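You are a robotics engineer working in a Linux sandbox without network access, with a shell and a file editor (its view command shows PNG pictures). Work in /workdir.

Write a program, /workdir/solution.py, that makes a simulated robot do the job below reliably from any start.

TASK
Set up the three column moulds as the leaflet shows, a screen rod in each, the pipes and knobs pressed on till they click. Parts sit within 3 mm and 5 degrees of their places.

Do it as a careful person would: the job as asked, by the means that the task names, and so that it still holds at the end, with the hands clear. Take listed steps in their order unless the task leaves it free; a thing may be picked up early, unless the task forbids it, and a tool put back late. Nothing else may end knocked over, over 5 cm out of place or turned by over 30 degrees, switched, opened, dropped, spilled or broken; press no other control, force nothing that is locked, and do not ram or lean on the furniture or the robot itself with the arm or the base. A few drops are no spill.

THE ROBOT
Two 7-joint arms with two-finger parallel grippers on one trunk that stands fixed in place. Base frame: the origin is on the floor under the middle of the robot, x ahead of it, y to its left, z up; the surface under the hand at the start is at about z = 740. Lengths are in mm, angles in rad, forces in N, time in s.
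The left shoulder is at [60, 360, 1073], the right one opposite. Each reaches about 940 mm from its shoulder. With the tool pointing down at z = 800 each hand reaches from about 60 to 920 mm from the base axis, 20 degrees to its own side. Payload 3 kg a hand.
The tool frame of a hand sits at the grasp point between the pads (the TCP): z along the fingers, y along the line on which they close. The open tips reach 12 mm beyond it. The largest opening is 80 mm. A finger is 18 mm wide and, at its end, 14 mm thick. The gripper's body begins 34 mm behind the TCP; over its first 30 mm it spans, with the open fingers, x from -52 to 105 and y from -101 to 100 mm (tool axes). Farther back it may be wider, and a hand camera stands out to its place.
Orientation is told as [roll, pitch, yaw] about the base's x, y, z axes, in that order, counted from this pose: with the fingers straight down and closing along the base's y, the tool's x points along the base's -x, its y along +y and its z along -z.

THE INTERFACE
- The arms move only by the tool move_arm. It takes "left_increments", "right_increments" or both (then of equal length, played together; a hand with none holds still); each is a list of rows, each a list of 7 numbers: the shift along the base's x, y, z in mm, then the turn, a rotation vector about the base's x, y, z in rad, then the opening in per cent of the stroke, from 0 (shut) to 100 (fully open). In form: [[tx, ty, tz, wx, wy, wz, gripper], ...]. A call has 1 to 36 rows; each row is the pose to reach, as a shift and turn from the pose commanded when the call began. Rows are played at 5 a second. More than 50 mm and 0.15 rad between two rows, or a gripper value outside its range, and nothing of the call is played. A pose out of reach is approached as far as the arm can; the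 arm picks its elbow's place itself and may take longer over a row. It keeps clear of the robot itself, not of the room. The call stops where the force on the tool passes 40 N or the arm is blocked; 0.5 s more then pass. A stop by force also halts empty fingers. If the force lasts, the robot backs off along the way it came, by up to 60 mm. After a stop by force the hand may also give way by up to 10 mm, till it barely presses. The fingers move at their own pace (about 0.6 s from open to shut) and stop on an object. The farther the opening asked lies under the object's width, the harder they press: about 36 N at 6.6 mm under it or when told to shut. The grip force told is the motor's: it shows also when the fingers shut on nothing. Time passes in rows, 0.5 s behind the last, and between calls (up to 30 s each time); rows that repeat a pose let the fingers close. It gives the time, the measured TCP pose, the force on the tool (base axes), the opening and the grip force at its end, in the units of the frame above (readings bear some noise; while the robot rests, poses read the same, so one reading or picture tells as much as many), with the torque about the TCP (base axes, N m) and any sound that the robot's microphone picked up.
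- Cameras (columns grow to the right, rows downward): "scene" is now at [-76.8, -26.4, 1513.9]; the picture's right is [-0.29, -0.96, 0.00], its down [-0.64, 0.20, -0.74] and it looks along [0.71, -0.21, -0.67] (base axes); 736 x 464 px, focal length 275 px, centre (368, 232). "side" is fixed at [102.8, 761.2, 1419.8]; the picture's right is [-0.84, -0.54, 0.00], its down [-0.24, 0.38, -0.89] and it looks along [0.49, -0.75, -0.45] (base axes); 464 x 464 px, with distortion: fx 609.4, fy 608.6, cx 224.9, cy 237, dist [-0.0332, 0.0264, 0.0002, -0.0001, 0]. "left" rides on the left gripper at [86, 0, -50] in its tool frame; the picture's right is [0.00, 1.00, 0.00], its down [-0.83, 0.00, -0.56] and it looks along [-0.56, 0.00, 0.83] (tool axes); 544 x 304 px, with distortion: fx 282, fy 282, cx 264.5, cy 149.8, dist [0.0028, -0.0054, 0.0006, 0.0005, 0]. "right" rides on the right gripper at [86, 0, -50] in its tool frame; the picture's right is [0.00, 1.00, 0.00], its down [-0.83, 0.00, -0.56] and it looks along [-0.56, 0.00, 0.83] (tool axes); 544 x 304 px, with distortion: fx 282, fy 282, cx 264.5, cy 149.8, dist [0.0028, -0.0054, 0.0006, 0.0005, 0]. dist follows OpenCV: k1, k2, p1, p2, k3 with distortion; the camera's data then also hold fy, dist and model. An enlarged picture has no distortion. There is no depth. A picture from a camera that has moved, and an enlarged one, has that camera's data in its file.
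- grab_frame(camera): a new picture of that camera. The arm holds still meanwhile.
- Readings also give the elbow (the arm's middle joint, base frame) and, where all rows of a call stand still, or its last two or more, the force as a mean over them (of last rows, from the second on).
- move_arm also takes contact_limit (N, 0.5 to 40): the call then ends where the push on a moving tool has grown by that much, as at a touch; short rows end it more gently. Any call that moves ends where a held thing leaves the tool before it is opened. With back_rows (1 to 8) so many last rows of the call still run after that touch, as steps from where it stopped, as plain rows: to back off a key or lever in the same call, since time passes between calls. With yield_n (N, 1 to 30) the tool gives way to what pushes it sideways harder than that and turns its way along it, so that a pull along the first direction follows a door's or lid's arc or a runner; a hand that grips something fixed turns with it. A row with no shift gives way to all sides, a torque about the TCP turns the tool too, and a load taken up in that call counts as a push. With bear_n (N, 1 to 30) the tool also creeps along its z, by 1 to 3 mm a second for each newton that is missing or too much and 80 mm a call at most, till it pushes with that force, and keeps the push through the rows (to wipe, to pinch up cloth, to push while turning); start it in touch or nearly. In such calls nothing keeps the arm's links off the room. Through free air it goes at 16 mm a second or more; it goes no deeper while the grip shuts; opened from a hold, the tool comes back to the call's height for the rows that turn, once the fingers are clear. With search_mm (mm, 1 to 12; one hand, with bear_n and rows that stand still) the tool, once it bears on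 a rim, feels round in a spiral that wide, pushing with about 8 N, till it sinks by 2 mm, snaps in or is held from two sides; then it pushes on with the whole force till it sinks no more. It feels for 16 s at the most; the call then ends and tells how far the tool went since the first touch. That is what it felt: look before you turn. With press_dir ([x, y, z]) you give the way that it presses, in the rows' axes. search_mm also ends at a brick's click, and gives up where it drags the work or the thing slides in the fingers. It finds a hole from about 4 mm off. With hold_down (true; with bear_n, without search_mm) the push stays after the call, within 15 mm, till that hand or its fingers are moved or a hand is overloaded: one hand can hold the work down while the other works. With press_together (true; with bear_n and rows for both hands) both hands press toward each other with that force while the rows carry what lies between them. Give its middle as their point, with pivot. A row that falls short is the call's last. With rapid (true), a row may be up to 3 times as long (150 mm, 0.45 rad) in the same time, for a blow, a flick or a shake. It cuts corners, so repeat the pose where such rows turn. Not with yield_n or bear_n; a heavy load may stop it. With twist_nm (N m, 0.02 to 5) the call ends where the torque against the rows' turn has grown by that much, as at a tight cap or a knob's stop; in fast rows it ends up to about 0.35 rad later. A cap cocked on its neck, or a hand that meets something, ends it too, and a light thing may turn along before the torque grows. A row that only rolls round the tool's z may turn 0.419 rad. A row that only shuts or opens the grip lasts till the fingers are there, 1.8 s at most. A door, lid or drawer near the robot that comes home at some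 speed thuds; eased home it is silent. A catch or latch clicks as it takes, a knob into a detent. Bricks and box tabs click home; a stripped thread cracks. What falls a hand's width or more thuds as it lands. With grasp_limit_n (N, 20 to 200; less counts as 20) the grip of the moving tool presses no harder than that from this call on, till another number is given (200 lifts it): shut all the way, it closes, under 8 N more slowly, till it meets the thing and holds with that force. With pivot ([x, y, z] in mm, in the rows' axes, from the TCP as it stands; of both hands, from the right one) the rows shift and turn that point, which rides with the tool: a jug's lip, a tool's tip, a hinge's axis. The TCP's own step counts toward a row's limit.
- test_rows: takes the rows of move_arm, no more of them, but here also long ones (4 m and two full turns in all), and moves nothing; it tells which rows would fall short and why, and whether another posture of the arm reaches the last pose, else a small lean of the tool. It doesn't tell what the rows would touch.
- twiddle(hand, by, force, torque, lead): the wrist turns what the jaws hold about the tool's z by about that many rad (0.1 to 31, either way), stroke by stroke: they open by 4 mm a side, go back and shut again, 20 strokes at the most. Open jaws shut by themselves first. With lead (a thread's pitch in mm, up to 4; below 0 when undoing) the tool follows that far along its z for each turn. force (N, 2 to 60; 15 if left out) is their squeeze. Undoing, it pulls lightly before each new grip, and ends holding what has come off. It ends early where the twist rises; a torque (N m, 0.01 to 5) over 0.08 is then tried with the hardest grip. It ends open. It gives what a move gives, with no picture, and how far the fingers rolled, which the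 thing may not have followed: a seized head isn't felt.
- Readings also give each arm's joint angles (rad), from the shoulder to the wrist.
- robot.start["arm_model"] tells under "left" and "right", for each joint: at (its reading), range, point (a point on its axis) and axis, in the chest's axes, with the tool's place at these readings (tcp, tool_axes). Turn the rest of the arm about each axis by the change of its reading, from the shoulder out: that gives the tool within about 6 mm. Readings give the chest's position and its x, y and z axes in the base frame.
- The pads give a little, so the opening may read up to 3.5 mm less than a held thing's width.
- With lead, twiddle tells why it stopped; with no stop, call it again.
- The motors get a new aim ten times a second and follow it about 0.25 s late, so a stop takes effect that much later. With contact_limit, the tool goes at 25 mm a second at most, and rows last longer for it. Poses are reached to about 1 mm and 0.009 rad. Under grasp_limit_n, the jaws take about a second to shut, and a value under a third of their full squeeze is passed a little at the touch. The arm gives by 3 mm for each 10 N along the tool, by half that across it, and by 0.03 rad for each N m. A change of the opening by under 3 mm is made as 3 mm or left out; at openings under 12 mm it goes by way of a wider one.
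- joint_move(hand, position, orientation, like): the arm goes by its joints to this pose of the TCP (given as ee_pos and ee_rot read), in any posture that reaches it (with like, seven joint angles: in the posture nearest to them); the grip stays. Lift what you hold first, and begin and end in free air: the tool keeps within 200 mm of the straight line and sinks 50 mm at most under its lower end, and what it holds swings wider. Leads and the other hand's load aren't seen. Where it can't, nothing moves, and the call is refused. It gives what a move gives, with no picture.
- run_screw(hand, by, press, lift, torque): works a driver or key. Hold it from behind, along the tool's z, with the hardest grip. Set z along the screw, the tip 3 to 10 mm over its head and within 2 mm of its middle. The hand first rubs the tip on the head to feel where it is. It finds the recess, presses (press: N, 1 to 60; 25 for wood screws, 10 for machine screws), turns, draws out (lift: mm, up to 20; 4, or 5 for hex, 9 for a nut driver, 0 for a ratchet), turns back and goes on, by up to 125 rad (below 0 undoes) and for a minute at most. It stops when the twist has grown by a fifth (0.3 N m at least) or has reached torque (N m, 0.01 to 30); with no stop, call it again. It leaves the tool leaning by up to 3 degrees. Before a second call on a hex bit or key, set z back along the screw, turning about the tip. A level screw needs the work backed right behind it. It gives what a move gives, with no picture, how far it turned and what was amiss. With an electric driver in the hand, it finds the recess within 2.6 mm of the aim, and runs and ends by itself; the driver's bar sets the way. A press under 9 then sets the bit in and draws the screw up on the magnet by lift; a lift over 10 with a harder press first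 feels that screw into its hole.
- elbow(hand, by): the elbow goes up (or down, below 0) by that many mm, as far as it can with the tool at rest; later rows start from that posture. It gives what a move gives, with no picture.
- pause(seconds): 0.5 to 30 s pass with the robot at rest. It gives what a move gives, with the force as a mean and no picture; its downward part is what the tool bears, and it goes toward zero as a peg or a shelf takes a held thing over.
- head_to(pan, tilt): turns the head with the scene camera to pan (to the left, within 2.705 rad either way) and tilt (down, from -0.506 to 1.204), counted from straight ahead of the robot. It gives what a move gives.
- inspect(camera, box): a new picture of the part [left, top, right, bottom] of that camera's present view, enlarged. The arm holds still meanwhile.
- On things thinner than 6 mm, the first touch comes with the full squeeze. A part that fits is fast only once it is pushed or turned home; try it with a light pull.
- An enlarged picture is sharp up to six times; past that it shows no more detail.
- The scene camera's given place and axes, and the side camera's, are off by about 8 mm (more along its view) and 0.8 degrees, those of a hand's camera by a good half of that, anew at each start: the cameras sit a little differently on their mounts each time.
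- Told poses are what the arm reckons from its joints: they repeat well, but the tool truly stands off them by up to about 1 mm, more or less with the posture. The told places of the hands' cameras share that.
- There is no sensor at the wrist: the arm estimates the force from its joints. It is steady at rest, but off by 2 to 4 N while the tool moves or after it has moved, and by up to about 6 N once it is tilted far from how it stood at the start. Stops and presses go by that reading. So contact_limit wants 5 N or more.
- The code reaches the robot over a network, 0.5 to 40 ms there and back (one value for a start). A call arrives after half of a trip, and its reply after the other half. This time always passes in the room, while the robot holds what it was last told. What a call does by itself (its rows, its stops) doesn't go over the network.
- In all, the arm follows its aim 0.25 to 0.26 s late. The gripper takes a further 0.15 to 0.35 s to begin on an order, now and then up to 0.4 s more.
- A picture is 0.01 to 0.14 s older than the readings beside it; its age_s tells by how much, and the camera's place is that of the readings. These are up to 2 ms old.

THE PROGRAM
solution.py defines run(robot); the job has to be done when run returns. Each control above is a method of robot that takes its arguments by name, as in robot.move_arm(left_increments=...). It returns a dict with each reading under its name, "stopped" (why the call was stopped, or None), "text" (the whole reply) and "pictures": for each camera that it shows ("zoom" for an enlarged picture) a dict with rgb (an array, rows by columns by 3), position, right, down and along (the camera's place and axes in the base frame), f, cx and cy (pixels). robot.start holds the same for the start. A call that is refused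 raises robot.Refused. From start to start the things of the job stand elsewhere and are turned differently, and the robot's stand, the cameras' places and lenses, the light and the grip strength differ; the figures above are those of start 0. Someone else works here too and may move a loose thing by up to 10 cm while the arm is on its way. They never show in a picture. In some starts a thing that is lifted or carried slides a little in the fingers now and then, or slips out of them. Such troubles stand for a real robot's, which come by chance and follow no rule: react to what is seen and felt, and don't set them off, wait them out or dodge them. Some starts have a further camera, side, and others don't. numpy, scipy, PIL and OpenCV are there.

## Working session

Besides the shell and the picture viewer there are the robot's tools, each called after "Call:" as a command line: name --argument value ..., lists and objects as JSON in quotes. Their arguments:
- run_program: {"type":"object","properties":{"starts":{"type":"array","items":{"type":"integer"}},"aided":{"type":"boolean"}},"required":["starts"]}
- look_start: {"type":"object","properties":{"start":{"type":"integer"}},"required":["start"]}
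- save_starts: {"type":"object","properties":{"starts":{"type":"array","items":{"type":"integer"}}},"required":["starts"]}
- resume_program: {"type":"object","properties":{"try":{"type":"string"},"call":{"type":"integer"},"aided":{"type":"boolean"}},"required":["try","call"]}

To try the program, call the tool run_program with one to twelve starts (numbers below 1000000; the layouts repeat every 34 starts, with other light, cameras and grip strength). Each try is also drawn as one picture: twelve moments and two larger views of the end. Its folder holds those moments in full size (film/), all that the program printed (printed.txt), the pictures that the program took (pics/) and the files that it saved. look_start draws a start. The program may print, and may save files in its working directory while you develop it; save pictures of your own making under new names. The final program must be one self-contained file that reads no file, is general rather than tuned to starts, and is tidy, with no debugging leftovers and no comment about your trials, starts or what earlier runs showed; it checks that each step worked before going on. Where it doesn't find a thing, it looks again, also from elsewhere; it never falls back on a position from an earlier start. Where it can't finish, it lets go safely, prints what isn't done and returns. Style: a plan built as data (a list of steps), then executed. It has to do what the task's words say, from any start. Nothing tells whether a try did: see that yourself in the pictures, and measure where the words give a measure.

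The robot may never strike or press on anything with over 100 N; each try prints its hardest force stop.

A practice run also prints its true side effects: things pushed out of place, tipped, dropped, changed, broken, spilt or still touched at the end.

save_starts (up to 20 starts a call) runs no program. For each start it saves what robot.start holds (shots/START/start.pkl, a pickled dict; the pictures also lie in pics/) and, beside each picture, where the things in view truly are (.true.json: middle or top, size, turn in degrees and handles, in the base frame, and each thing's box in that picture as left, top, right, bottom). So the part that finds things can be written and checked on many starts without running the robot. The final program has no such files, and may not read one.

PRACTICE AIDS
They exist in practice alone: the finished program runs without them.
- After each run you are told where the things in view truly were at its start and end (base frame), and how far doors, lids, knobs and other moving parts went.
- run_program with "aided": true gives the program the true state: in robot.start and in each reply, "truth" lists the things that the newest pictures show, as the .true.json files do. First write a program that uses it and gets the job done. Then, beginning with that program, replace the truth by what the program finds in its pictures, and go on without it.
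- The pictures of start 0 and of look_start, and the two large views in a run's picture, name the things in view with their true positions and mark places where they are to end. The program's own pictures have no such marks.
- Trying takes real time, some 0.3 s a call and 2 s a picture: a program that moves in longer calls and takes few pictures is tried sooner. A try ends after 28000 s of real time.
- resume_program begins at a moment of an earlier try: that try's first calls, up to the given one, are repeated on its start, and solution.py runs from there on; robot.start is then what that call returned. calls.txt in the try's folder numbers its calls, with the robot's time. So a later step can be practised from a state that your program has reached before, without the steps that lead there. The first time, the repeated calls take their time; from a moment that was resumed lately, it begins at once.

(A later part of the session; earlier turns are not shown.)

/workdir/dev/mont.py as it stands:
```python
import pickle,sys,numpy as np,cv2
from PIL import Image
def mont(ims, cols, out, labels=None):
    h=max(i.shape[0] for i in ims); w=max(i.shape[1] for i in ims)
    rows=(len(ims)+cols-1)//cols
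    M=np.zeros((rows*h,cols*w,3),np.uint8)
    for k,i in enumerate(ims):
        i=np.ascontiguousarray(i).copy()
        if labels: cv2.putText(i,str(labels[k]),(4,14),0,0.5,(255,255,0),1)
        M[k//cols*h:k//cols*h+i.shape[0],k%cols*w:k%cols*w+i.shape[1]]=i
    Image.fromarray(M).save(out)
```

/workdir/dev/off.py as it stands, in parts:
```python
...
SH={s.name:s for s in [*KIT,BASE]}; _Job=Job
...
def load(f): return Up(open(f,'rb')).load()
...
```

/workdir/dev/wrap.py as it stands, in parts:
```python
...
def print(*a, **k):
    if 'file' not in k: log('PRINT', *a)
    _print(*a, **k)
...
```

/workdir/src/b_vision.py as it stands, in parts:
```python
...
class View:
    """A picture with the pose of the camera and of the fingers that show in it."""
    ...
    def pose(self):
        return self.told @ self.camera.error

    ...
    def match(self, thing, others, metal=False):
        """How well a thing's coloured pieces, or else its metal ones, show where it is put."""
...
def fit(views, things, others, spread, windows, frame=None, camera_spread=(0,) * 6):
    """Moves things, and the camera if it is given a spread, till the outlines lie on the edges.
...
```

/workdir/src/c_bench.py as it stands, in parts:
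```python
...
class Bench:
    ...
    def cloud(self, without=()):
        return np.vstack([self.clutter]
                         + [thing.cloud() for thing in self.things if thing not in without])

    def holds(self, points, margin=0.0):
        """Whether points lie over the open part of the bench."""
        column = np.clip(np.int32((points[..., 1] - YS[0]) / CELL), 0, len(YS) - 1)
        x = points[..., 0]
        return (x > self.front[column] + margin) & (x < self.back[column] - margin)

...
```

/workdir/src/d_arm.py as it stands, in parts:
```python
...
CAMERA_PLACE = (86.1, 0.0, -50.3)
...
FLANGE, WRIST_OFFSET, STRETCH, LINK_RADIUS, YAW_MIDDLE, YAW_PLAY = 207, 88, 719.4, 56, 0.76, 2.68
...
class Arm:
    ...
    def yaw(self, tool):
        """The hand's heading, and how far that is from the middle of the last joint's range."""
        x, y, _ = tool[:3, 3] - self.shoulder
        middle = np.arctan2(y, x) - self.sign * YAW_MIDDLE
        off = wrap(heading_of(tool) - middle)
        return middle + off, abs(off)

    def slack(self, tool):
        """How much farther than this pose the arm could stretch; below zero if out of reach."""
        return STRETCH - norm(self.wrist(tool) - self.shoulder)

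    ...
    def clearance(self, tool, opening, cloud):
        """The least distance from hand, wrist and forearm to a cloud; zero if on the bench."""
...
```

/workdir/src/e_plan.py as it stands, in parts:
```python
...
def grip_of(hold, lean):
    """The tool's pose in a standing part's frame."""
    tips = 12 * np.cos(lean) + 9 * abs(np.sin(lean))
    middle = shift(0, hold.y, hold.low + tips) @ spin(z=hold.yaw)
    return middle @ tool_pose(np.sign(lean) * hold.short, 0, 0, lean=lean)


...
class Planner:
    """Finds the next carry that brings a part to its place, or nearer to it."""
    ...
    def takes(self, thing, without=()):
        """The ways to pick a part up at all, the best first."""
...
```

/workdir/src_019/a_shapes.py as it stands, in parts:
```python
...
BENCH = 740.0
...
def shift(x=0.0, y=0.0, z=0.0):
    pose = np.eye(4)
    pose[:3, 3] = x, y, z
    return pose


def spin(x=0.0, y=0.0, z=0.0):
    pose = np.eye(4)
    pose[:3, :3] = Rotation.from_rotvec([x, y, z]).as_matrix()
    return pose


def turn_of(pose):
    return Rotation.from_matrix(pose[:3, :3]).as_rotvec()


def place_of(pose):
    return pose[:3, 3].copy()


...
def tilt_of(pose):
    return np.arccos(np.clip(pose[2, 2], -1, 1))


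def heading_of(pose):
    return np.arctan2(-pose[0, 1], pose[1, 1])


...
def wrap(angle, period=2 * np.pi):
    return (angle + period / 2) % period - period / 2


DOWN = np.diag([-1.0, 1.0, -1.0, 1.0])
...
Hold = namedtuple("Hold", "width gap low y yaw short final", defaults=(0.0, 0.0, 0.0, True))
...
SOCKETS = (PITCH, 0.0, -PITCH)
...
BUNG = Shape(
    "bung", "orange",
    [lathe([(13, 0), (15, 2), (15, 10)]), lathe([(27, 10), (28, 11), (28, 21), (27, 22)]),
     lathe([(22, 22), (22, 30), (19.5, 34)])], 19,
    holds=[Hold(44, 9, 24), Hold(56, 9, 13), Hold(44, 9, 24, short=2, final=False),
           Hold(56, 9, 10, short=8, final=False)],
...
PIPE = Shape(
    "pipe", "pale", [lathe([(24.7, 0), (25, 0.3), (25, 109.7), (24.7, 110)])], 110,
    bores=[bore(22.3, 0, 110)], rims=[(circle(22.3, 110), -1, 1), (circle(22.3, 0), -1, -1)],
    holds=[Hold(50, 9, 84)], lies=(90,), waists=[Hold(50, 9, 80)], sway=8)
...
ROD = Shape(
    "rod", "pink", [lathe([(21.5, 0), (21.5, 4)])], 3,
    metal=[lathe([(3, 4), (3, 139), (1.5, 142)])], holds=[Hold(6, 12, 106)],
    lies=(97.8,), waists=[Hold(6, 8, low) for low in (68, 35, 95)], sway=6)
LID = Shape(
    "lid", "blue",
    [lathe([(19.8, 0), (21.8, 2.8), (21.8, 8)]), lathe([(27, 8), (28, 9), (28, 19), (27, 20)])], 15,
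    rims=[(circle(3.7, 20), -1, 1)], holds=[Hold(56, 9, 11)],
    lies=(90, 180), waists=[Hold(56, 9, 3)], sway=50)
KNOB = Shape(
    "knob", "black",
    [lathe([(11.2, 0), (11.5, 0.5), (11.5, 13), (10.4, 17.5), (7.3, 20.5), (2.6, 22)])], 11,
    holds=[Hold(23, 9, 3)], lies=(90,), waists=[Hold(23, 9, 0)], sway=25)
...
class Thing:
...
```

View /tmp/m.png

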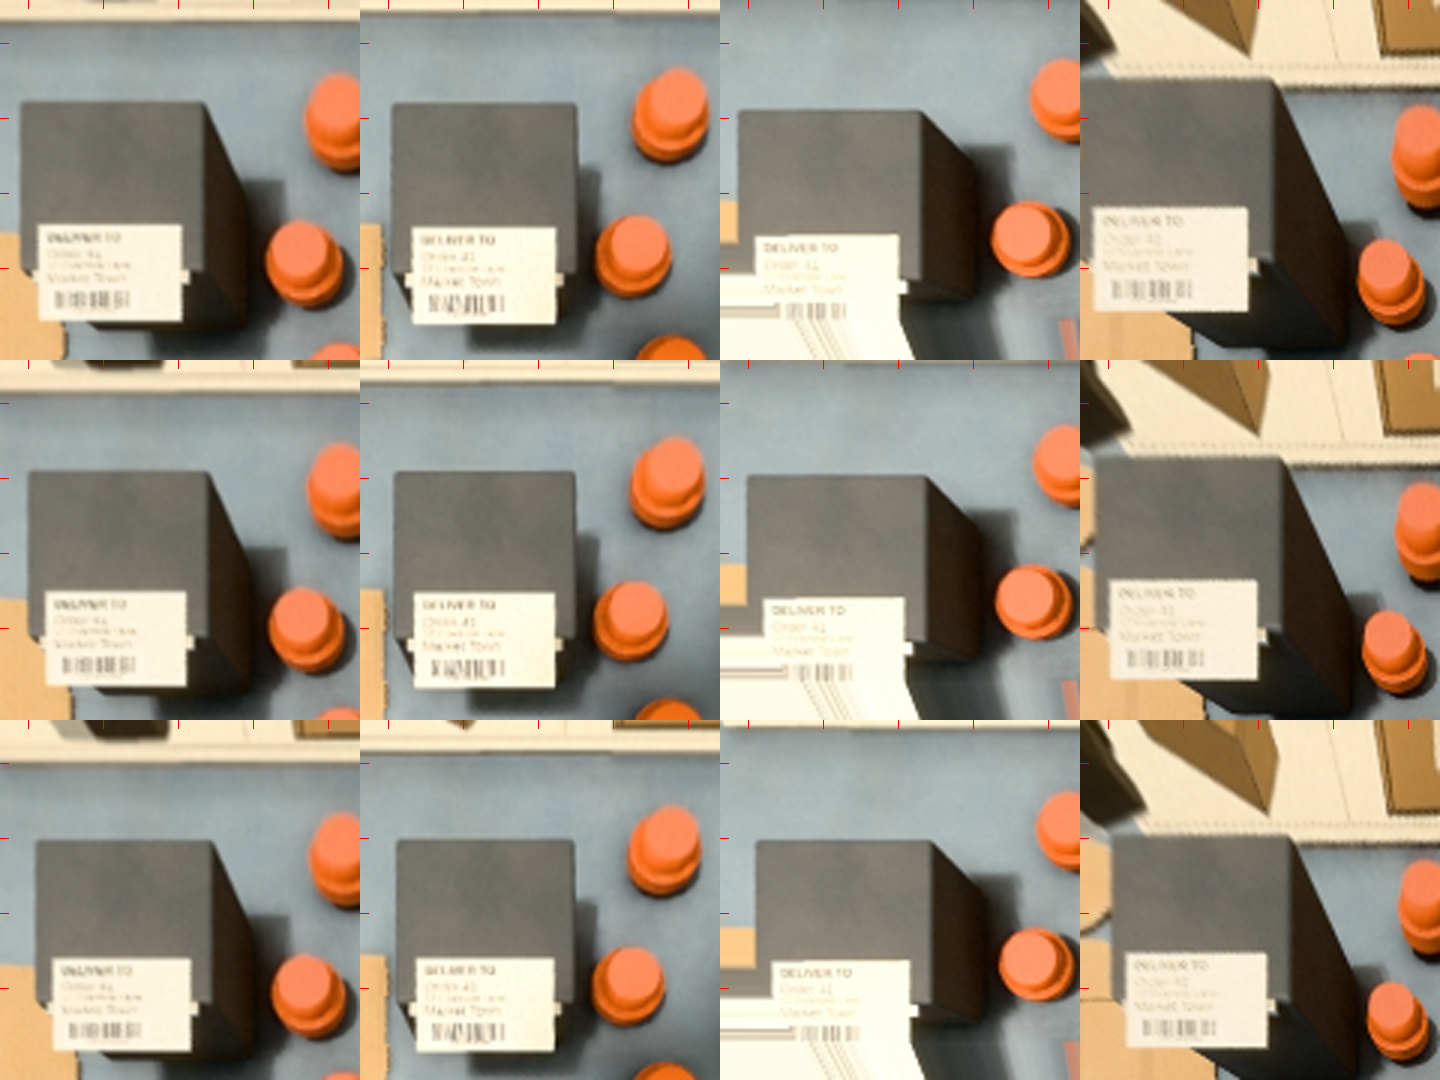

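View /tmp/k.png

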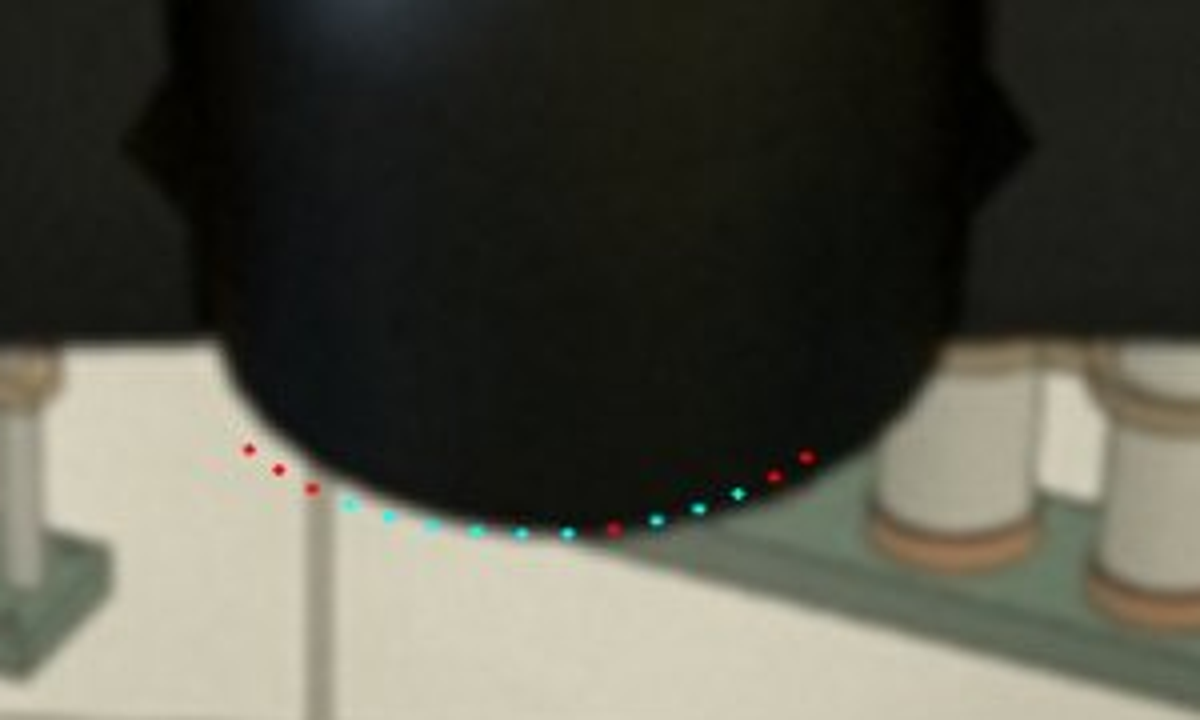

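```bash
cd /workdir; cat >> dev/off.py <<'E'
import json
from PIL import Image
MOUNT=shift(*CAMERA_PLACE)@spin(y=-0.596)@spin(z=np.pi/2)
def told(f):
    p=json.load(open(f)); ax=np.column_stack([p[n] for n in ('right','down','along')])
    return p,shift(*p['position'])@spin(*turn_of(ax))@inv(MOUNT)
def pic(f,camera,opening=80):
    p,tool=told(f); p['rgb']=np.array(Image.open(f[:-5]+'.png').convert('RGB'))
    return View(camera,p,tool,opening)
E
cat > /tmp/w5.py <<'E'
exec(open('dev/off.py').read())
ZS={BUNG:821,PIPE:914,LID:975,KNOB:968,ROD:1044}
for d in sorted(glob.glob('runs/022_*')):
    j=load(sorted(glob.glob(d+'/state_*.pkl'))[0]); arm=j.right; out=''
    for f in sorted(glob.glob(d+'/pics/*_zoom.json'))[4:]:
        p,tool=told(f); lean=tilt_of(tool@DOWN)
        if abs(tool[0,3]-824)>8 or min(abs(tool[1,3]+310-y) for y in SOCKETS)>5: continue
        sh=min(ZS,key=lambda s:abs(ZS[s]-tool[2,3]))
        if abs(ZS[sh]-tool[2,3])>3: continue
        h=sh.holds[0]; v=pic(f,arm.camera,h.width-1)
        part=Thing(sh,shift(*place_of(tool)-(0,0,h.low+12*np.cos(lean)+9*np.sin(lean))))
        axes=shift(*place_of(tool))@spin(z=heading_of(tool)); p0=part.pose
        fit([v],[part],[],(1.2,1.5,3,0.01,0.06,0.04),(4,3,2.5,1.5,.8,.5,.4),frame=axes)
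        m=v.match(part,[])
        if m.share>.6: out+=' %s%+.1f(%.0f)'%(sh.name[0],(inv(axes)@part.pose)[1,3]-(inv(axes)@p0)[1,3],m.share*100)
    print(d[-2:],out)
E
python /tmp/w5.py; grep -h "survey cpu" runs/022_*/log.txt | cut -c1-150
```

```text
34  b+0.1(100) b+0.1(100) b+0.3(100) p-0.7(98) p-0.5(64) p+0.3(98) p+0.2(67) p+0.1(98) p-0.6(63) r+0.4(99) r+0.5(100) r-0.5(100) l+0.2(99) l+0.2(98) l+0.2(98) k+0.3(100) k+0.2(100) k+0.2(100)
35  b+0.0(100) b+0.1(100) b+0.3(99) p+0.0(100) p+0.2(69) p+0.5(100) p+0.1(70) p+0.3(99) p+0.5(76) r+0.7(98) r+0.1(99) r+0.5(99) l+0.3(98) l+0.3(98) l+0.3(98) k+0.2(100) k+0.1(100) k+0.1(100)
36  b+0.4(100) b+0.2(100)
38  b-1.1(100) b-1.0(100) b-1.1(95) p-1.1(100) p-0.5(69) p-1.2(98) p-0.5(63) p-1.0(100) p-1.1(68) r-0.9(98) r-0.3(98) r-0.2(99) l-1.1(100) l-1.1(95) l-1.2(91) k-1.2(100) k-1.1(100) k-1.2(100) k-1.1(100) k-1.1(100) k-1.2(100)
42  b-0.1(100) b+0.0(100) b+0.2(100) p-0.6(97) p+0.7(74) p-0.3(99) p+0.5(81) p-0.4(100) p+0.6(78) r+0.5(100) r+0.4(100) r-0.1(100) l+0.1(98) l+0.1(91) l+0.2(97) k+0.0(100) k-0.0(100) k+0.1(100)
44  b-0.3(100) b-0.2(98) b-0.5(97) b-0.5(95) b-0.3(97) b-0.4(95) b-0.2(97) b-0.4(97) b-0.5(100) b-0.0(100) b+0.1(100) b-0.2(100) b-0.4(99)
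48  b+0.1(100) b+0.1(100) b+0.5(94) p+0.0(98) p+0.1(63) p+0.1(98) p+0.0(63) p+0.2(100) p+0.3(65) r+0.4(99) r+0.5(100) r+0.2(100) l+0.2(100) l+0.3(99) l+0.2(97) k+0.2(100) k+0.2(100) k+0.1(73) k+0.0(100)
49  b+0.2(100) b-0.1(99) b-0.2(100) p+0.1(100) p-0.3(71) p-0.2(99) p-0.7(75) p-0.2(95) p-0.4(65) r+0.1(100) r-0.4(100) l-0.1(100) l-0.3(100) l-0.3(100) k-0.2(100) k-0.2(100) k-0.2(100)
50  b+0.1(100) b+0.1(100) b-0.0(100) p+0.5(100) p+0.5(72) p+0.1(99) p-0.0(72) p+0.2(100) p+0.2(81) r-0.2(100) r+0.2(100) r-0.1(100) l+0.1(99) l+0.3(100) l+0.1(99) k+0.2(100) k+0.2(100) k+0.3(100)
51  b+0.6(100) b+0.7(100) b+0.8(100) p+0.6(100) p+1.0(76) p+0.6(100) p+0.8(68) p+0.1(100) p+1.2(81) r+1.1(100) r+0.5(100) r+0.4(100) l+0.7(99) l+0.7(99) l+0.8(89) k+0.6(100) k+0.7(100) k+0.7(86)
52  b+1.0(99) b+0.9(100) b+0.9(99) p+1.4(100) p+0.4(88) p+1.0(100) p-0.3(93) p+0.3(100) p-1.1(71) r+0.5(99) r+1.0(100) r+0.2(100) l+0.9(97) l+1.0(98) l+1.0(100) k+1.0(100) k+1.0(100) k+1.0(100)
53  b+0.1(100) b+0.1(100) p+0.1(100) p+0.3(78) p+0.2(100) p+0.6(83) p+0.0(100) p+0.7(86) r+0.7(100) r-0.3(100) r+0.2(100) l+0.1(99) l+0.2(97) l+0.1(99) k+0.2(100) k+0.3(95) k+0.2(95)
  23    30 survey cpu 9 base [ 825.61 -309.86  740.  ] [ 0.  0. -1.] cam [ 0.   -0.73 -3.71] [10.  2.  3.] missing []
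  23    30 survey cpu 9 base [ 825.42 -309.84  740.  ] [0. 0. 1.] cam [-0.54  4.98  8.2 ] [ 1.  2. -2.] missing []
  23    29 survey cpu 9 base [ 824.33 -309.59  740.  ] [0. 0. 1.] cam [ 3.31 -0.07 -5.91] [-5. -1. -0.] missing []
  23    30 survey cpu 10 base [ 823.09 -310.36  740.  ] [0. 0. 0.] cam [-1.31 -3.18 -1.46] [0. 5. 6.] missing []
  23    29 survey cpu 9 base [ 824.9  -310.76  740.  ] [0. 0. 0.] cam [ 2.41 -0.36  0.4 ] [12.  3. -3.] missing []
  23    28 survey cpu 9 base [ 825.03 -308.41  740.  ] [0. 0. 1.] cam [-2.68  0.28 -0.33] [-1.  1.  2.] missing []
  23    31 survey cpu 9 base [ 825.17 -310.16  740.  ] [ 0.  0. -0.] cam [ 3.16 -2.91  7.52] [-3.  9. -2.] missing []
  23    29 survey cpu 10 base [ 825.07 -310.8   740.  ] [ 0.  0. -0.] cam [ 5.61  3.38 -5.94] [ 3. -4.  0.] missing []
  23    30 survey cpu 9 base [ 825.29 -309.37  740.  ] [0. 0. 0.] cam [-7.17 -6.53  2.44] [-4.  4.  5.] missing []
  23    29 survey cpu 10 base [ 824.37 -309.23  740.  ] [0. 0. 0.] cam [-3.42 -1.08 -4.25] [-12.  15.  -1.] missing []
  23    30 survey cpu 10 base [ 825.08 -307.92  740.  ] [ 0.  0. -0.] cam [-1.4  -2.67  2.16] [-2. -2. -9.] missing []
  23    28 survey cpu 10 base [ 825.98 -310.38  740.  ] [0. 0. 1.] cam [-5.77  1.85  2.11] [-1.  3. -5.] missing []
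```

```bash
cd /workdir; cp solution.py /tmp/sol_022.py; cat > solution.py <<'E'
def run(robot):
    print(robot.start["text"][:1500])
E
sed -n '172,178p' runs/022_start51/calls.txt
```

```text
172 259.7 s move_arm
173 259.7 s inspect
174 260.8 s move_arm
175 261.9 s move_arm
176 263.0 s move_arm
177 265.5 s move_arm
178 268.9 s move_arm
```

Call:
resume_program --try "022_start51" --call 176 --aided true

```text
start 51: the program ran to its end; ended at 263 s after 0 calls; force stops 1, the hardest at 40 N; side effects: none; picture: runs/023_start51/film.png
truly, at the start (base frame, mm): foot bung middle [603.0, -22.0, 757.0], turned -78.0 degrees; flower screen rod middle [618.0, -471.0, 811.0], turned -68.0 degrees; guide lid middle [747.0, -693.0, 750.0], turned -74.0 degrees; foot bung middle [734.0, -11.0, 757.0], turned -88.0 degrees; flower screen rod middle [708.0, -523.0, 811.0], turned -90.0 degrees; guide lid middle [753.0, -592.0, 750.0], turned -86.0 degrees; foot bung middle [815.0, 20.0, 757.0], turned -96.0 degrees; flower screen rod middle [862.0, -514.0, 811.0], turned -96.0 degrees; guide lid middle [855.0, -623.0, 750.0], turned -102.0 degrees; pipe yoke middle [705.0, -333.0, 745.0], turned -87.0 degrees; mould pipe middle [622.0, -136.0, 795.0], turned 29.0 degrees; pull knob middle [615.0, -234.0, 751.0], turned 24.0 degrees; mould pipe middle [725.0, -96.0, 795.0], turned 11.0 degrees; pull knob middle [601.0, -322.0, 751.0], turned -5.0 degrees; mould pipe middle [813.0, -128.0, 795.0], turned -35.0 degrees; pull knob middle [611.0, -394.0, 751.0], turned 27.0 degrees
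truly, at the end (base frame, mm): foot bung middle [825.0, -231.0, 765.0], turned 39.0 degrees; flower screen rod middle [618.0, -471.0, 811.0], turned -68.0 degrees; guide lid middle [747.0, -693.0, 750.0], turned -74.0 degrees; foot bung middle [825.0, -310.0, 765.0], turned 7.0 degrees; flower screen rod middle [708.0, -523.0, 811.0], turned -90.0 degrees; guide lid middle [753.0, -592.0, 750.0], turned -86.0 degrees; foot bung middle [825.0, -389.0, 765.0], turned -118.0 degrees; flower screen rod middle [862.0, -514.0, 811.0], turned -96.0 degrees; guide lid middle [855.0, -623.0, 750.0], turned -102.0 degrees; pipe yoke middle [673.0, -280.0, 745.0], turned -90.0 degrees; mould pipe middle [825.0, -231.0, 825.0], turned 56.0 degrees; pull knob middle [615.0, -234.0, 751.0], turned 24.0 degrees; mould pipe middle [825.0, -310.0, 825.0], turned 57.0 degrees; pull knob middle [601.0, -322.0, 751.0], turned -5.0 degrees; mould pipe middle [825.0, -389.0, 825.0], turned -53.0 degrees; pull knob middle [611.0, -394.0, 751.0], turned 27.0 degrees
t: 263.0
left_ee_pos: [450.2, 430.8, 1099.7]
left_ee_rot: [-0.002, 0.002, 0.0]
left_force: [-0.3, -0.6, -0.4]
left_mean force: [-0.36, -1.24, -0.7]
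left_ft_torque: [0.15, -0.06, 0.01]
left_gripper_width: 62.2
left_gripper_force: 0.0
left_joint angles: [-0.134, -0.487, -0.04, 2.485, -0.019, 1.145, -0.162]
left_elbow: [-15.2, 353.2, 1391.0]
right_ee_pos: [672.6, -241.3, 752.7]
right_ee_rot: [0.0, -0.012, 0.0]
right_force: [0.8, 0.2, -0.5]
right_mean force: [0.31, 0.21, 3.09]
right_ft_torque: [-0.03, 0.1, -0.03]
right_gripper_width: 49.4
right_gripper_force: 0.0
right_joint angles: [0.272, 0.737, -0.077, 1.894, 0.101, 0.503, 0.127]
right_elbow: [325.1, -292.8, 1251.9]
right joints allow a turn about the tool's z of: [2.443, -4.363]
chest position: [0.1, 0.0, 1072.9]
chest axes: [[1.0, 0.0, 0.0], [0.0, 1.0, 0.0], [0.0, 0.0, 1.0]]
head pan, tilt: [-0.288, 0.742]
stops so far: 1, the hardest at 40 N
stopped in row 1 (right hand): the force on the tool passed its limit at 40 N (the readings are from after the stop); the commanded pose is now the measured one
```

```bash
cd /workdir; cp /tmp/sol_022.py solution.py; cat > dev/t23.py <<'E'
exec(open('dev/off.py').read())
from multiprocessing import Pool
j=load(sorted(glob.glob('runs/022_start36/state_*.pkl'))[-1]); b=j.bench; P=Planner(b,j.arms)
sh=SH[sys.argv[1]]
def row(x):
    out=''
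    for y in range(150,-111,-15):
        t=Thing(sh,shift(x,y,BENCH)); b.things=[b.base,t]
        if not b.holds(t.cloud(),0).all() or cKDTree(b.clutter[b.clutter[:,2]>745,:2]).query(t.cloud()[:,:2])[0].min()<3: out+='    .'; continue
        k=P.takes(t)
        out+=' %4s'%('-' if not k else k[0].arm.side[0]+'%.0f'%np.degrees(tilt_of(k[0].grip@DOWN))+'s'*(k[0].hold.short>0))
    return '%d %s'%(x,out)
print('   ',''.join(' %4d'%y for y in range(150,-111,-15)))
with Pool(2) as p: print('\n'.join(p.map(row,[900,890,880,870,860,850,840,830,815,800,770,740,710,680,650,620,590])))
E
time python dev/t23.py bung
```

```text
      150  135  120  105   90   75   60   45   30   15    0  -15  -30  -45  -60  -75  -90 -105
900   l27  l27  l27  l34  l34  l38 l38s    -    -    -    -    -    - r47s r38s r34s  r34  r34
890  l18s  l27  l27  l27  l27    -  l38 l38s  l42    -    - r47s  r42 r34s r34s  r34  r27  r27
880   l18  l18  l18    -    -    -  l27  l34  l34  l38 r47s r38s  r34  r34  r27  r27  r27  r27
870     -    -    -    -    -    -    -  l27  l34  l34 l34s  r34  r34  r27  r27  r27  r18  r18
860  l10s l10s    -    -    -    -    -  l27  l27  l27 r34s  r34  r27  r27  r18  r18  r18  r18
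850   l10  l10  l10    -    -    -    -  l18  l27  l27  l27  r34  r34  r18  r18  r18  r18 r10s
840     -    -    -    -    -    -    -    -  l18  l18 r34s  r34  r27  r27  r18  r18  r10  r10
830     .    .    .    .    .    .    -    -    -  l18 r34s  r27  r27  r18  r18  r10  r10  r10
815     .    .    .    .    .    .    .    - r34s r34s  r34  r27  r18  r18  r10  r10  r10   r0
800     .    .    .    .    .    .    .    .  r34  r27  r18  r18  r18  r10  r10   r0   r0   r0
770     .    .    .    .    .    .    .    .    .  r18  r10  r10   r0   r0   r0   r0   r0   r0
740     .    .    .    .    .    .    .    .    .    .  r10  r10   r0   r0   r0   r0   r0   r0
710     .    .    .    .    .    .    .    .    .    .  r10  r10  r10   r0   r0   r0   r0   r0
680     .    .    .    .    .    .    .    .    .  r18  r10  r10   r0   r0   r0   r0   r0   r0
650  r10s    .    .    .    .    .    .    .    .  r10  r10   r0   r0   r0   r0   r0   r0   r0
620   r10  r10  r10  r10  r10  r10  r10  r10  r10  r10   r0   r0   r0   r0   r0   r0   r0   r0
590    r0   r0   r0   r0   r0   r0   r0   r0   r0   r0   r0   r0   r0   r0   r0   r0   r0   r0
real	0m51.909s
user	1m41.037s
sys	0m0.137s
```

```bash
cd /workdir; cat > dev/t24.py <<'E'
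exec(open('dev/off.py').read())
from multiprocessing import Pool
j=load(sorted(glob.glob('runs/022_start36/state_*.pkl'))[-1]); b=j.bench; P=Planner(b,j.arms)
low=float(sys.argv[1]); shorts=eval(sys.argv[2])
def row(x):
    out=''
    for y in range(135,-31,-15):
        t=Thing(BUNG,shift(x,y,BENCH)); b.things=[b.base,t]
        if not b.holds(t.cloud(),0).all() or cKDTree(b.clutter[b.clutter[:,2]>745,:2]).query(t.cloud()[:,:2])[0].min()<3: out+=' '*13+'.'; continue
        c=b.cloud([t]); c=c[norm(c[:,:2]-(x,y),axis=1)<260]; best=(0,0,0,0); arm=j.left
        for short in shorts:
          for turn in np.radians(np.arange(0,360,5)):
            for sg in (1,-1):
              for lean in sg*np.arange(0.001,0.85,.025):
                tool=t.pose@spin(z=turn)@grip_of(Hold(44,7,low,short=short),lean)
                if arm.yaw(tool)[1]>YAW_PLAY: break
                if arm.slack(tool)>1.5:
                    best=max(best,(arm.clearance(tool,58,c),np.degrees(lean),short,np.degrees(wrap(turn)))); break
        out+=' %3.0f/%3.0f,%d,%3.0f'%best if best[0] else ' '*13+'-'
    return '%d %s'%(x,out)
print('   ',''.join(' %13d'%y for y in range(135,-31,-15)))
with Pool(2) as p: print('\n'.join(p.map(row,[897,890,880,870,860,850,840,830])))
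E
time python dev/t24.py 24 '[0]'; python dev/t24.py 25 '[0,6]'
```

```text
               135           120           105            90            75            60            45            30            15             0           -15           -30
897   19/ 24,0,-180  16/ 26,0,175  13/ 29,0,155  11/ 32,0,150   8/ 36,0,145   5/ 39,0,150             -             -             -             -             -             -
890   15/ 22,0,-180  13/ 23,0,175  11/ 24,0,155  10/ 27,0,150   8/ 32,0,145   4/ 34,0,145   3/ 39,0,175   4/ 42,0,160             -             -             -             -
880   10/ 17,0,-180   9/ 19,0,150   7/ 22,0,150   7/ 23,0,145   4/ 26,0,145   3/ 29,0,145   7/ 33,0,-180  13/ 36,0,175  12/ 39,0,165             -             -             -
870    3/ 14,0,-180   2/ 16,0,155   2/ 17,0,150   2/ 19,0,145   0/ 22,0,145   5/ 27,0,-170   7/ 27,0,-180  12/ 30,0,175  15/ 32,0,165  17/ 36,0,160   7/ 42,0,155             -
860    2/ 10,0,-180   1/ 12,0,-180             -             -             -   3/ 22,0,-170   8/ 24,0,-175  11/ 24,0,175  15/ 26,0,165  20/ 29,0,160  24/ 33,0,155  17/ 39,0,155
850    5/  7,0,-180   4/  9,0,-180   3/ 10,0,-180   1/ 12,0,155             -             -   3/ 19,0,-180   9/ 22,0,-180  13/ 22,0,165  19/ 24,0,160  26/ 27,0,155  30/ 32,0,150
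840    7/  4,0,-180   6/  6,0,-180   5/  7,0,-180   4/  9,0,-180   2/ 10,0,160   1/ 12,0,155             -   7/ 17,0,175  12/ 19,0,170  18/ 20,0,160  25/ 23,0,150  30/ 27,0,145
830              .             .             .             .             .   3/  9,0,155   2/ 10,0,165   3/ 13,0,170  11/ 14,0,165  17/ 17,0,160  24/ 20,0,150  30/ 23,0,145
               135           120           105            90            75            60            45            30            15             0           -15           -30
897   19/ 24,0,-180  16/ 26,0,175  14/ 27,0,165  12/ 30,0,155  10/ 32,6,145   7/ 34,6,145   4/ 39,6,175   1/ 43,6,160             -             -             -             -
890   16/ 22,0,-180  13/ 23,0,175  12/ 26,0,150  10/ 27,0,150   8/ 27,6,145   5/ 30,6,145   7/ 36,6,-180   7/ 39,6,175   6/ 42,6,160             -             -             -
880   11/ 17,0,-180   9/ 19,0,150   7/ 22,0,150   8/ 23,0,145   4/ 26,0,145   6/ 30,6,-170   7/ 29,6,-180  14/ 32,6,175  16/ 34,6,170  18/ 37,6,160             -             -
870    4/ 14,0,-180   2/ 16,0,-180   2/ 17,0,150   2/ 19,0,145   1/ 22,0,145   5/ 27,0,-170  10/ 26,6,-175  13/ 26,6,175  17/ 32,0,170  18/ 32,6,165  21/ 36,6,155   8/ 42,6,155
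860    4/  9,6,-180   3/ 10,6,-180   2/ 12,6,-180   1/ 13,6,-180             -   3/ 22,0,-170   8/ 24,0,-175  12/ 23,6,-180  15/ 26,0,165  20/ 29,0,160  25/ 29,6,155  30/ 33,6,150
850    7/  6,6,-180   6/  7,6,-180   5/  9,6,-180   3/ 10,6,-180   2/ 12,6,-180   1/ 13,6,175   4/ 19,0,-180  10/ 22,0,-180  15/ 20,6,170  20/ 24,0,160  26/ 27,0,155  30/ 32,0,150
840    8/  4,0,-180   7/  6,0,-180   6/  7,0,-180   5/  9,0,-180   4/  9,6,175   3/ 10,6,175   2/ 12,6,170   7/ 17,0,175  13/ 19,0,170  18/ 20,0,160  25/ 23,0,150  30/ 27,0,145
830              .             .             .             .             .   4/  9,0,155   4/  9,6,145   3/ 13,0,170  11/ 14,0,165  18/ 17,0,160  24/ 20,0,150  30/ 23,0,145
real	0m11.423s
user	0m20.546s
sys	0m0.099s
```

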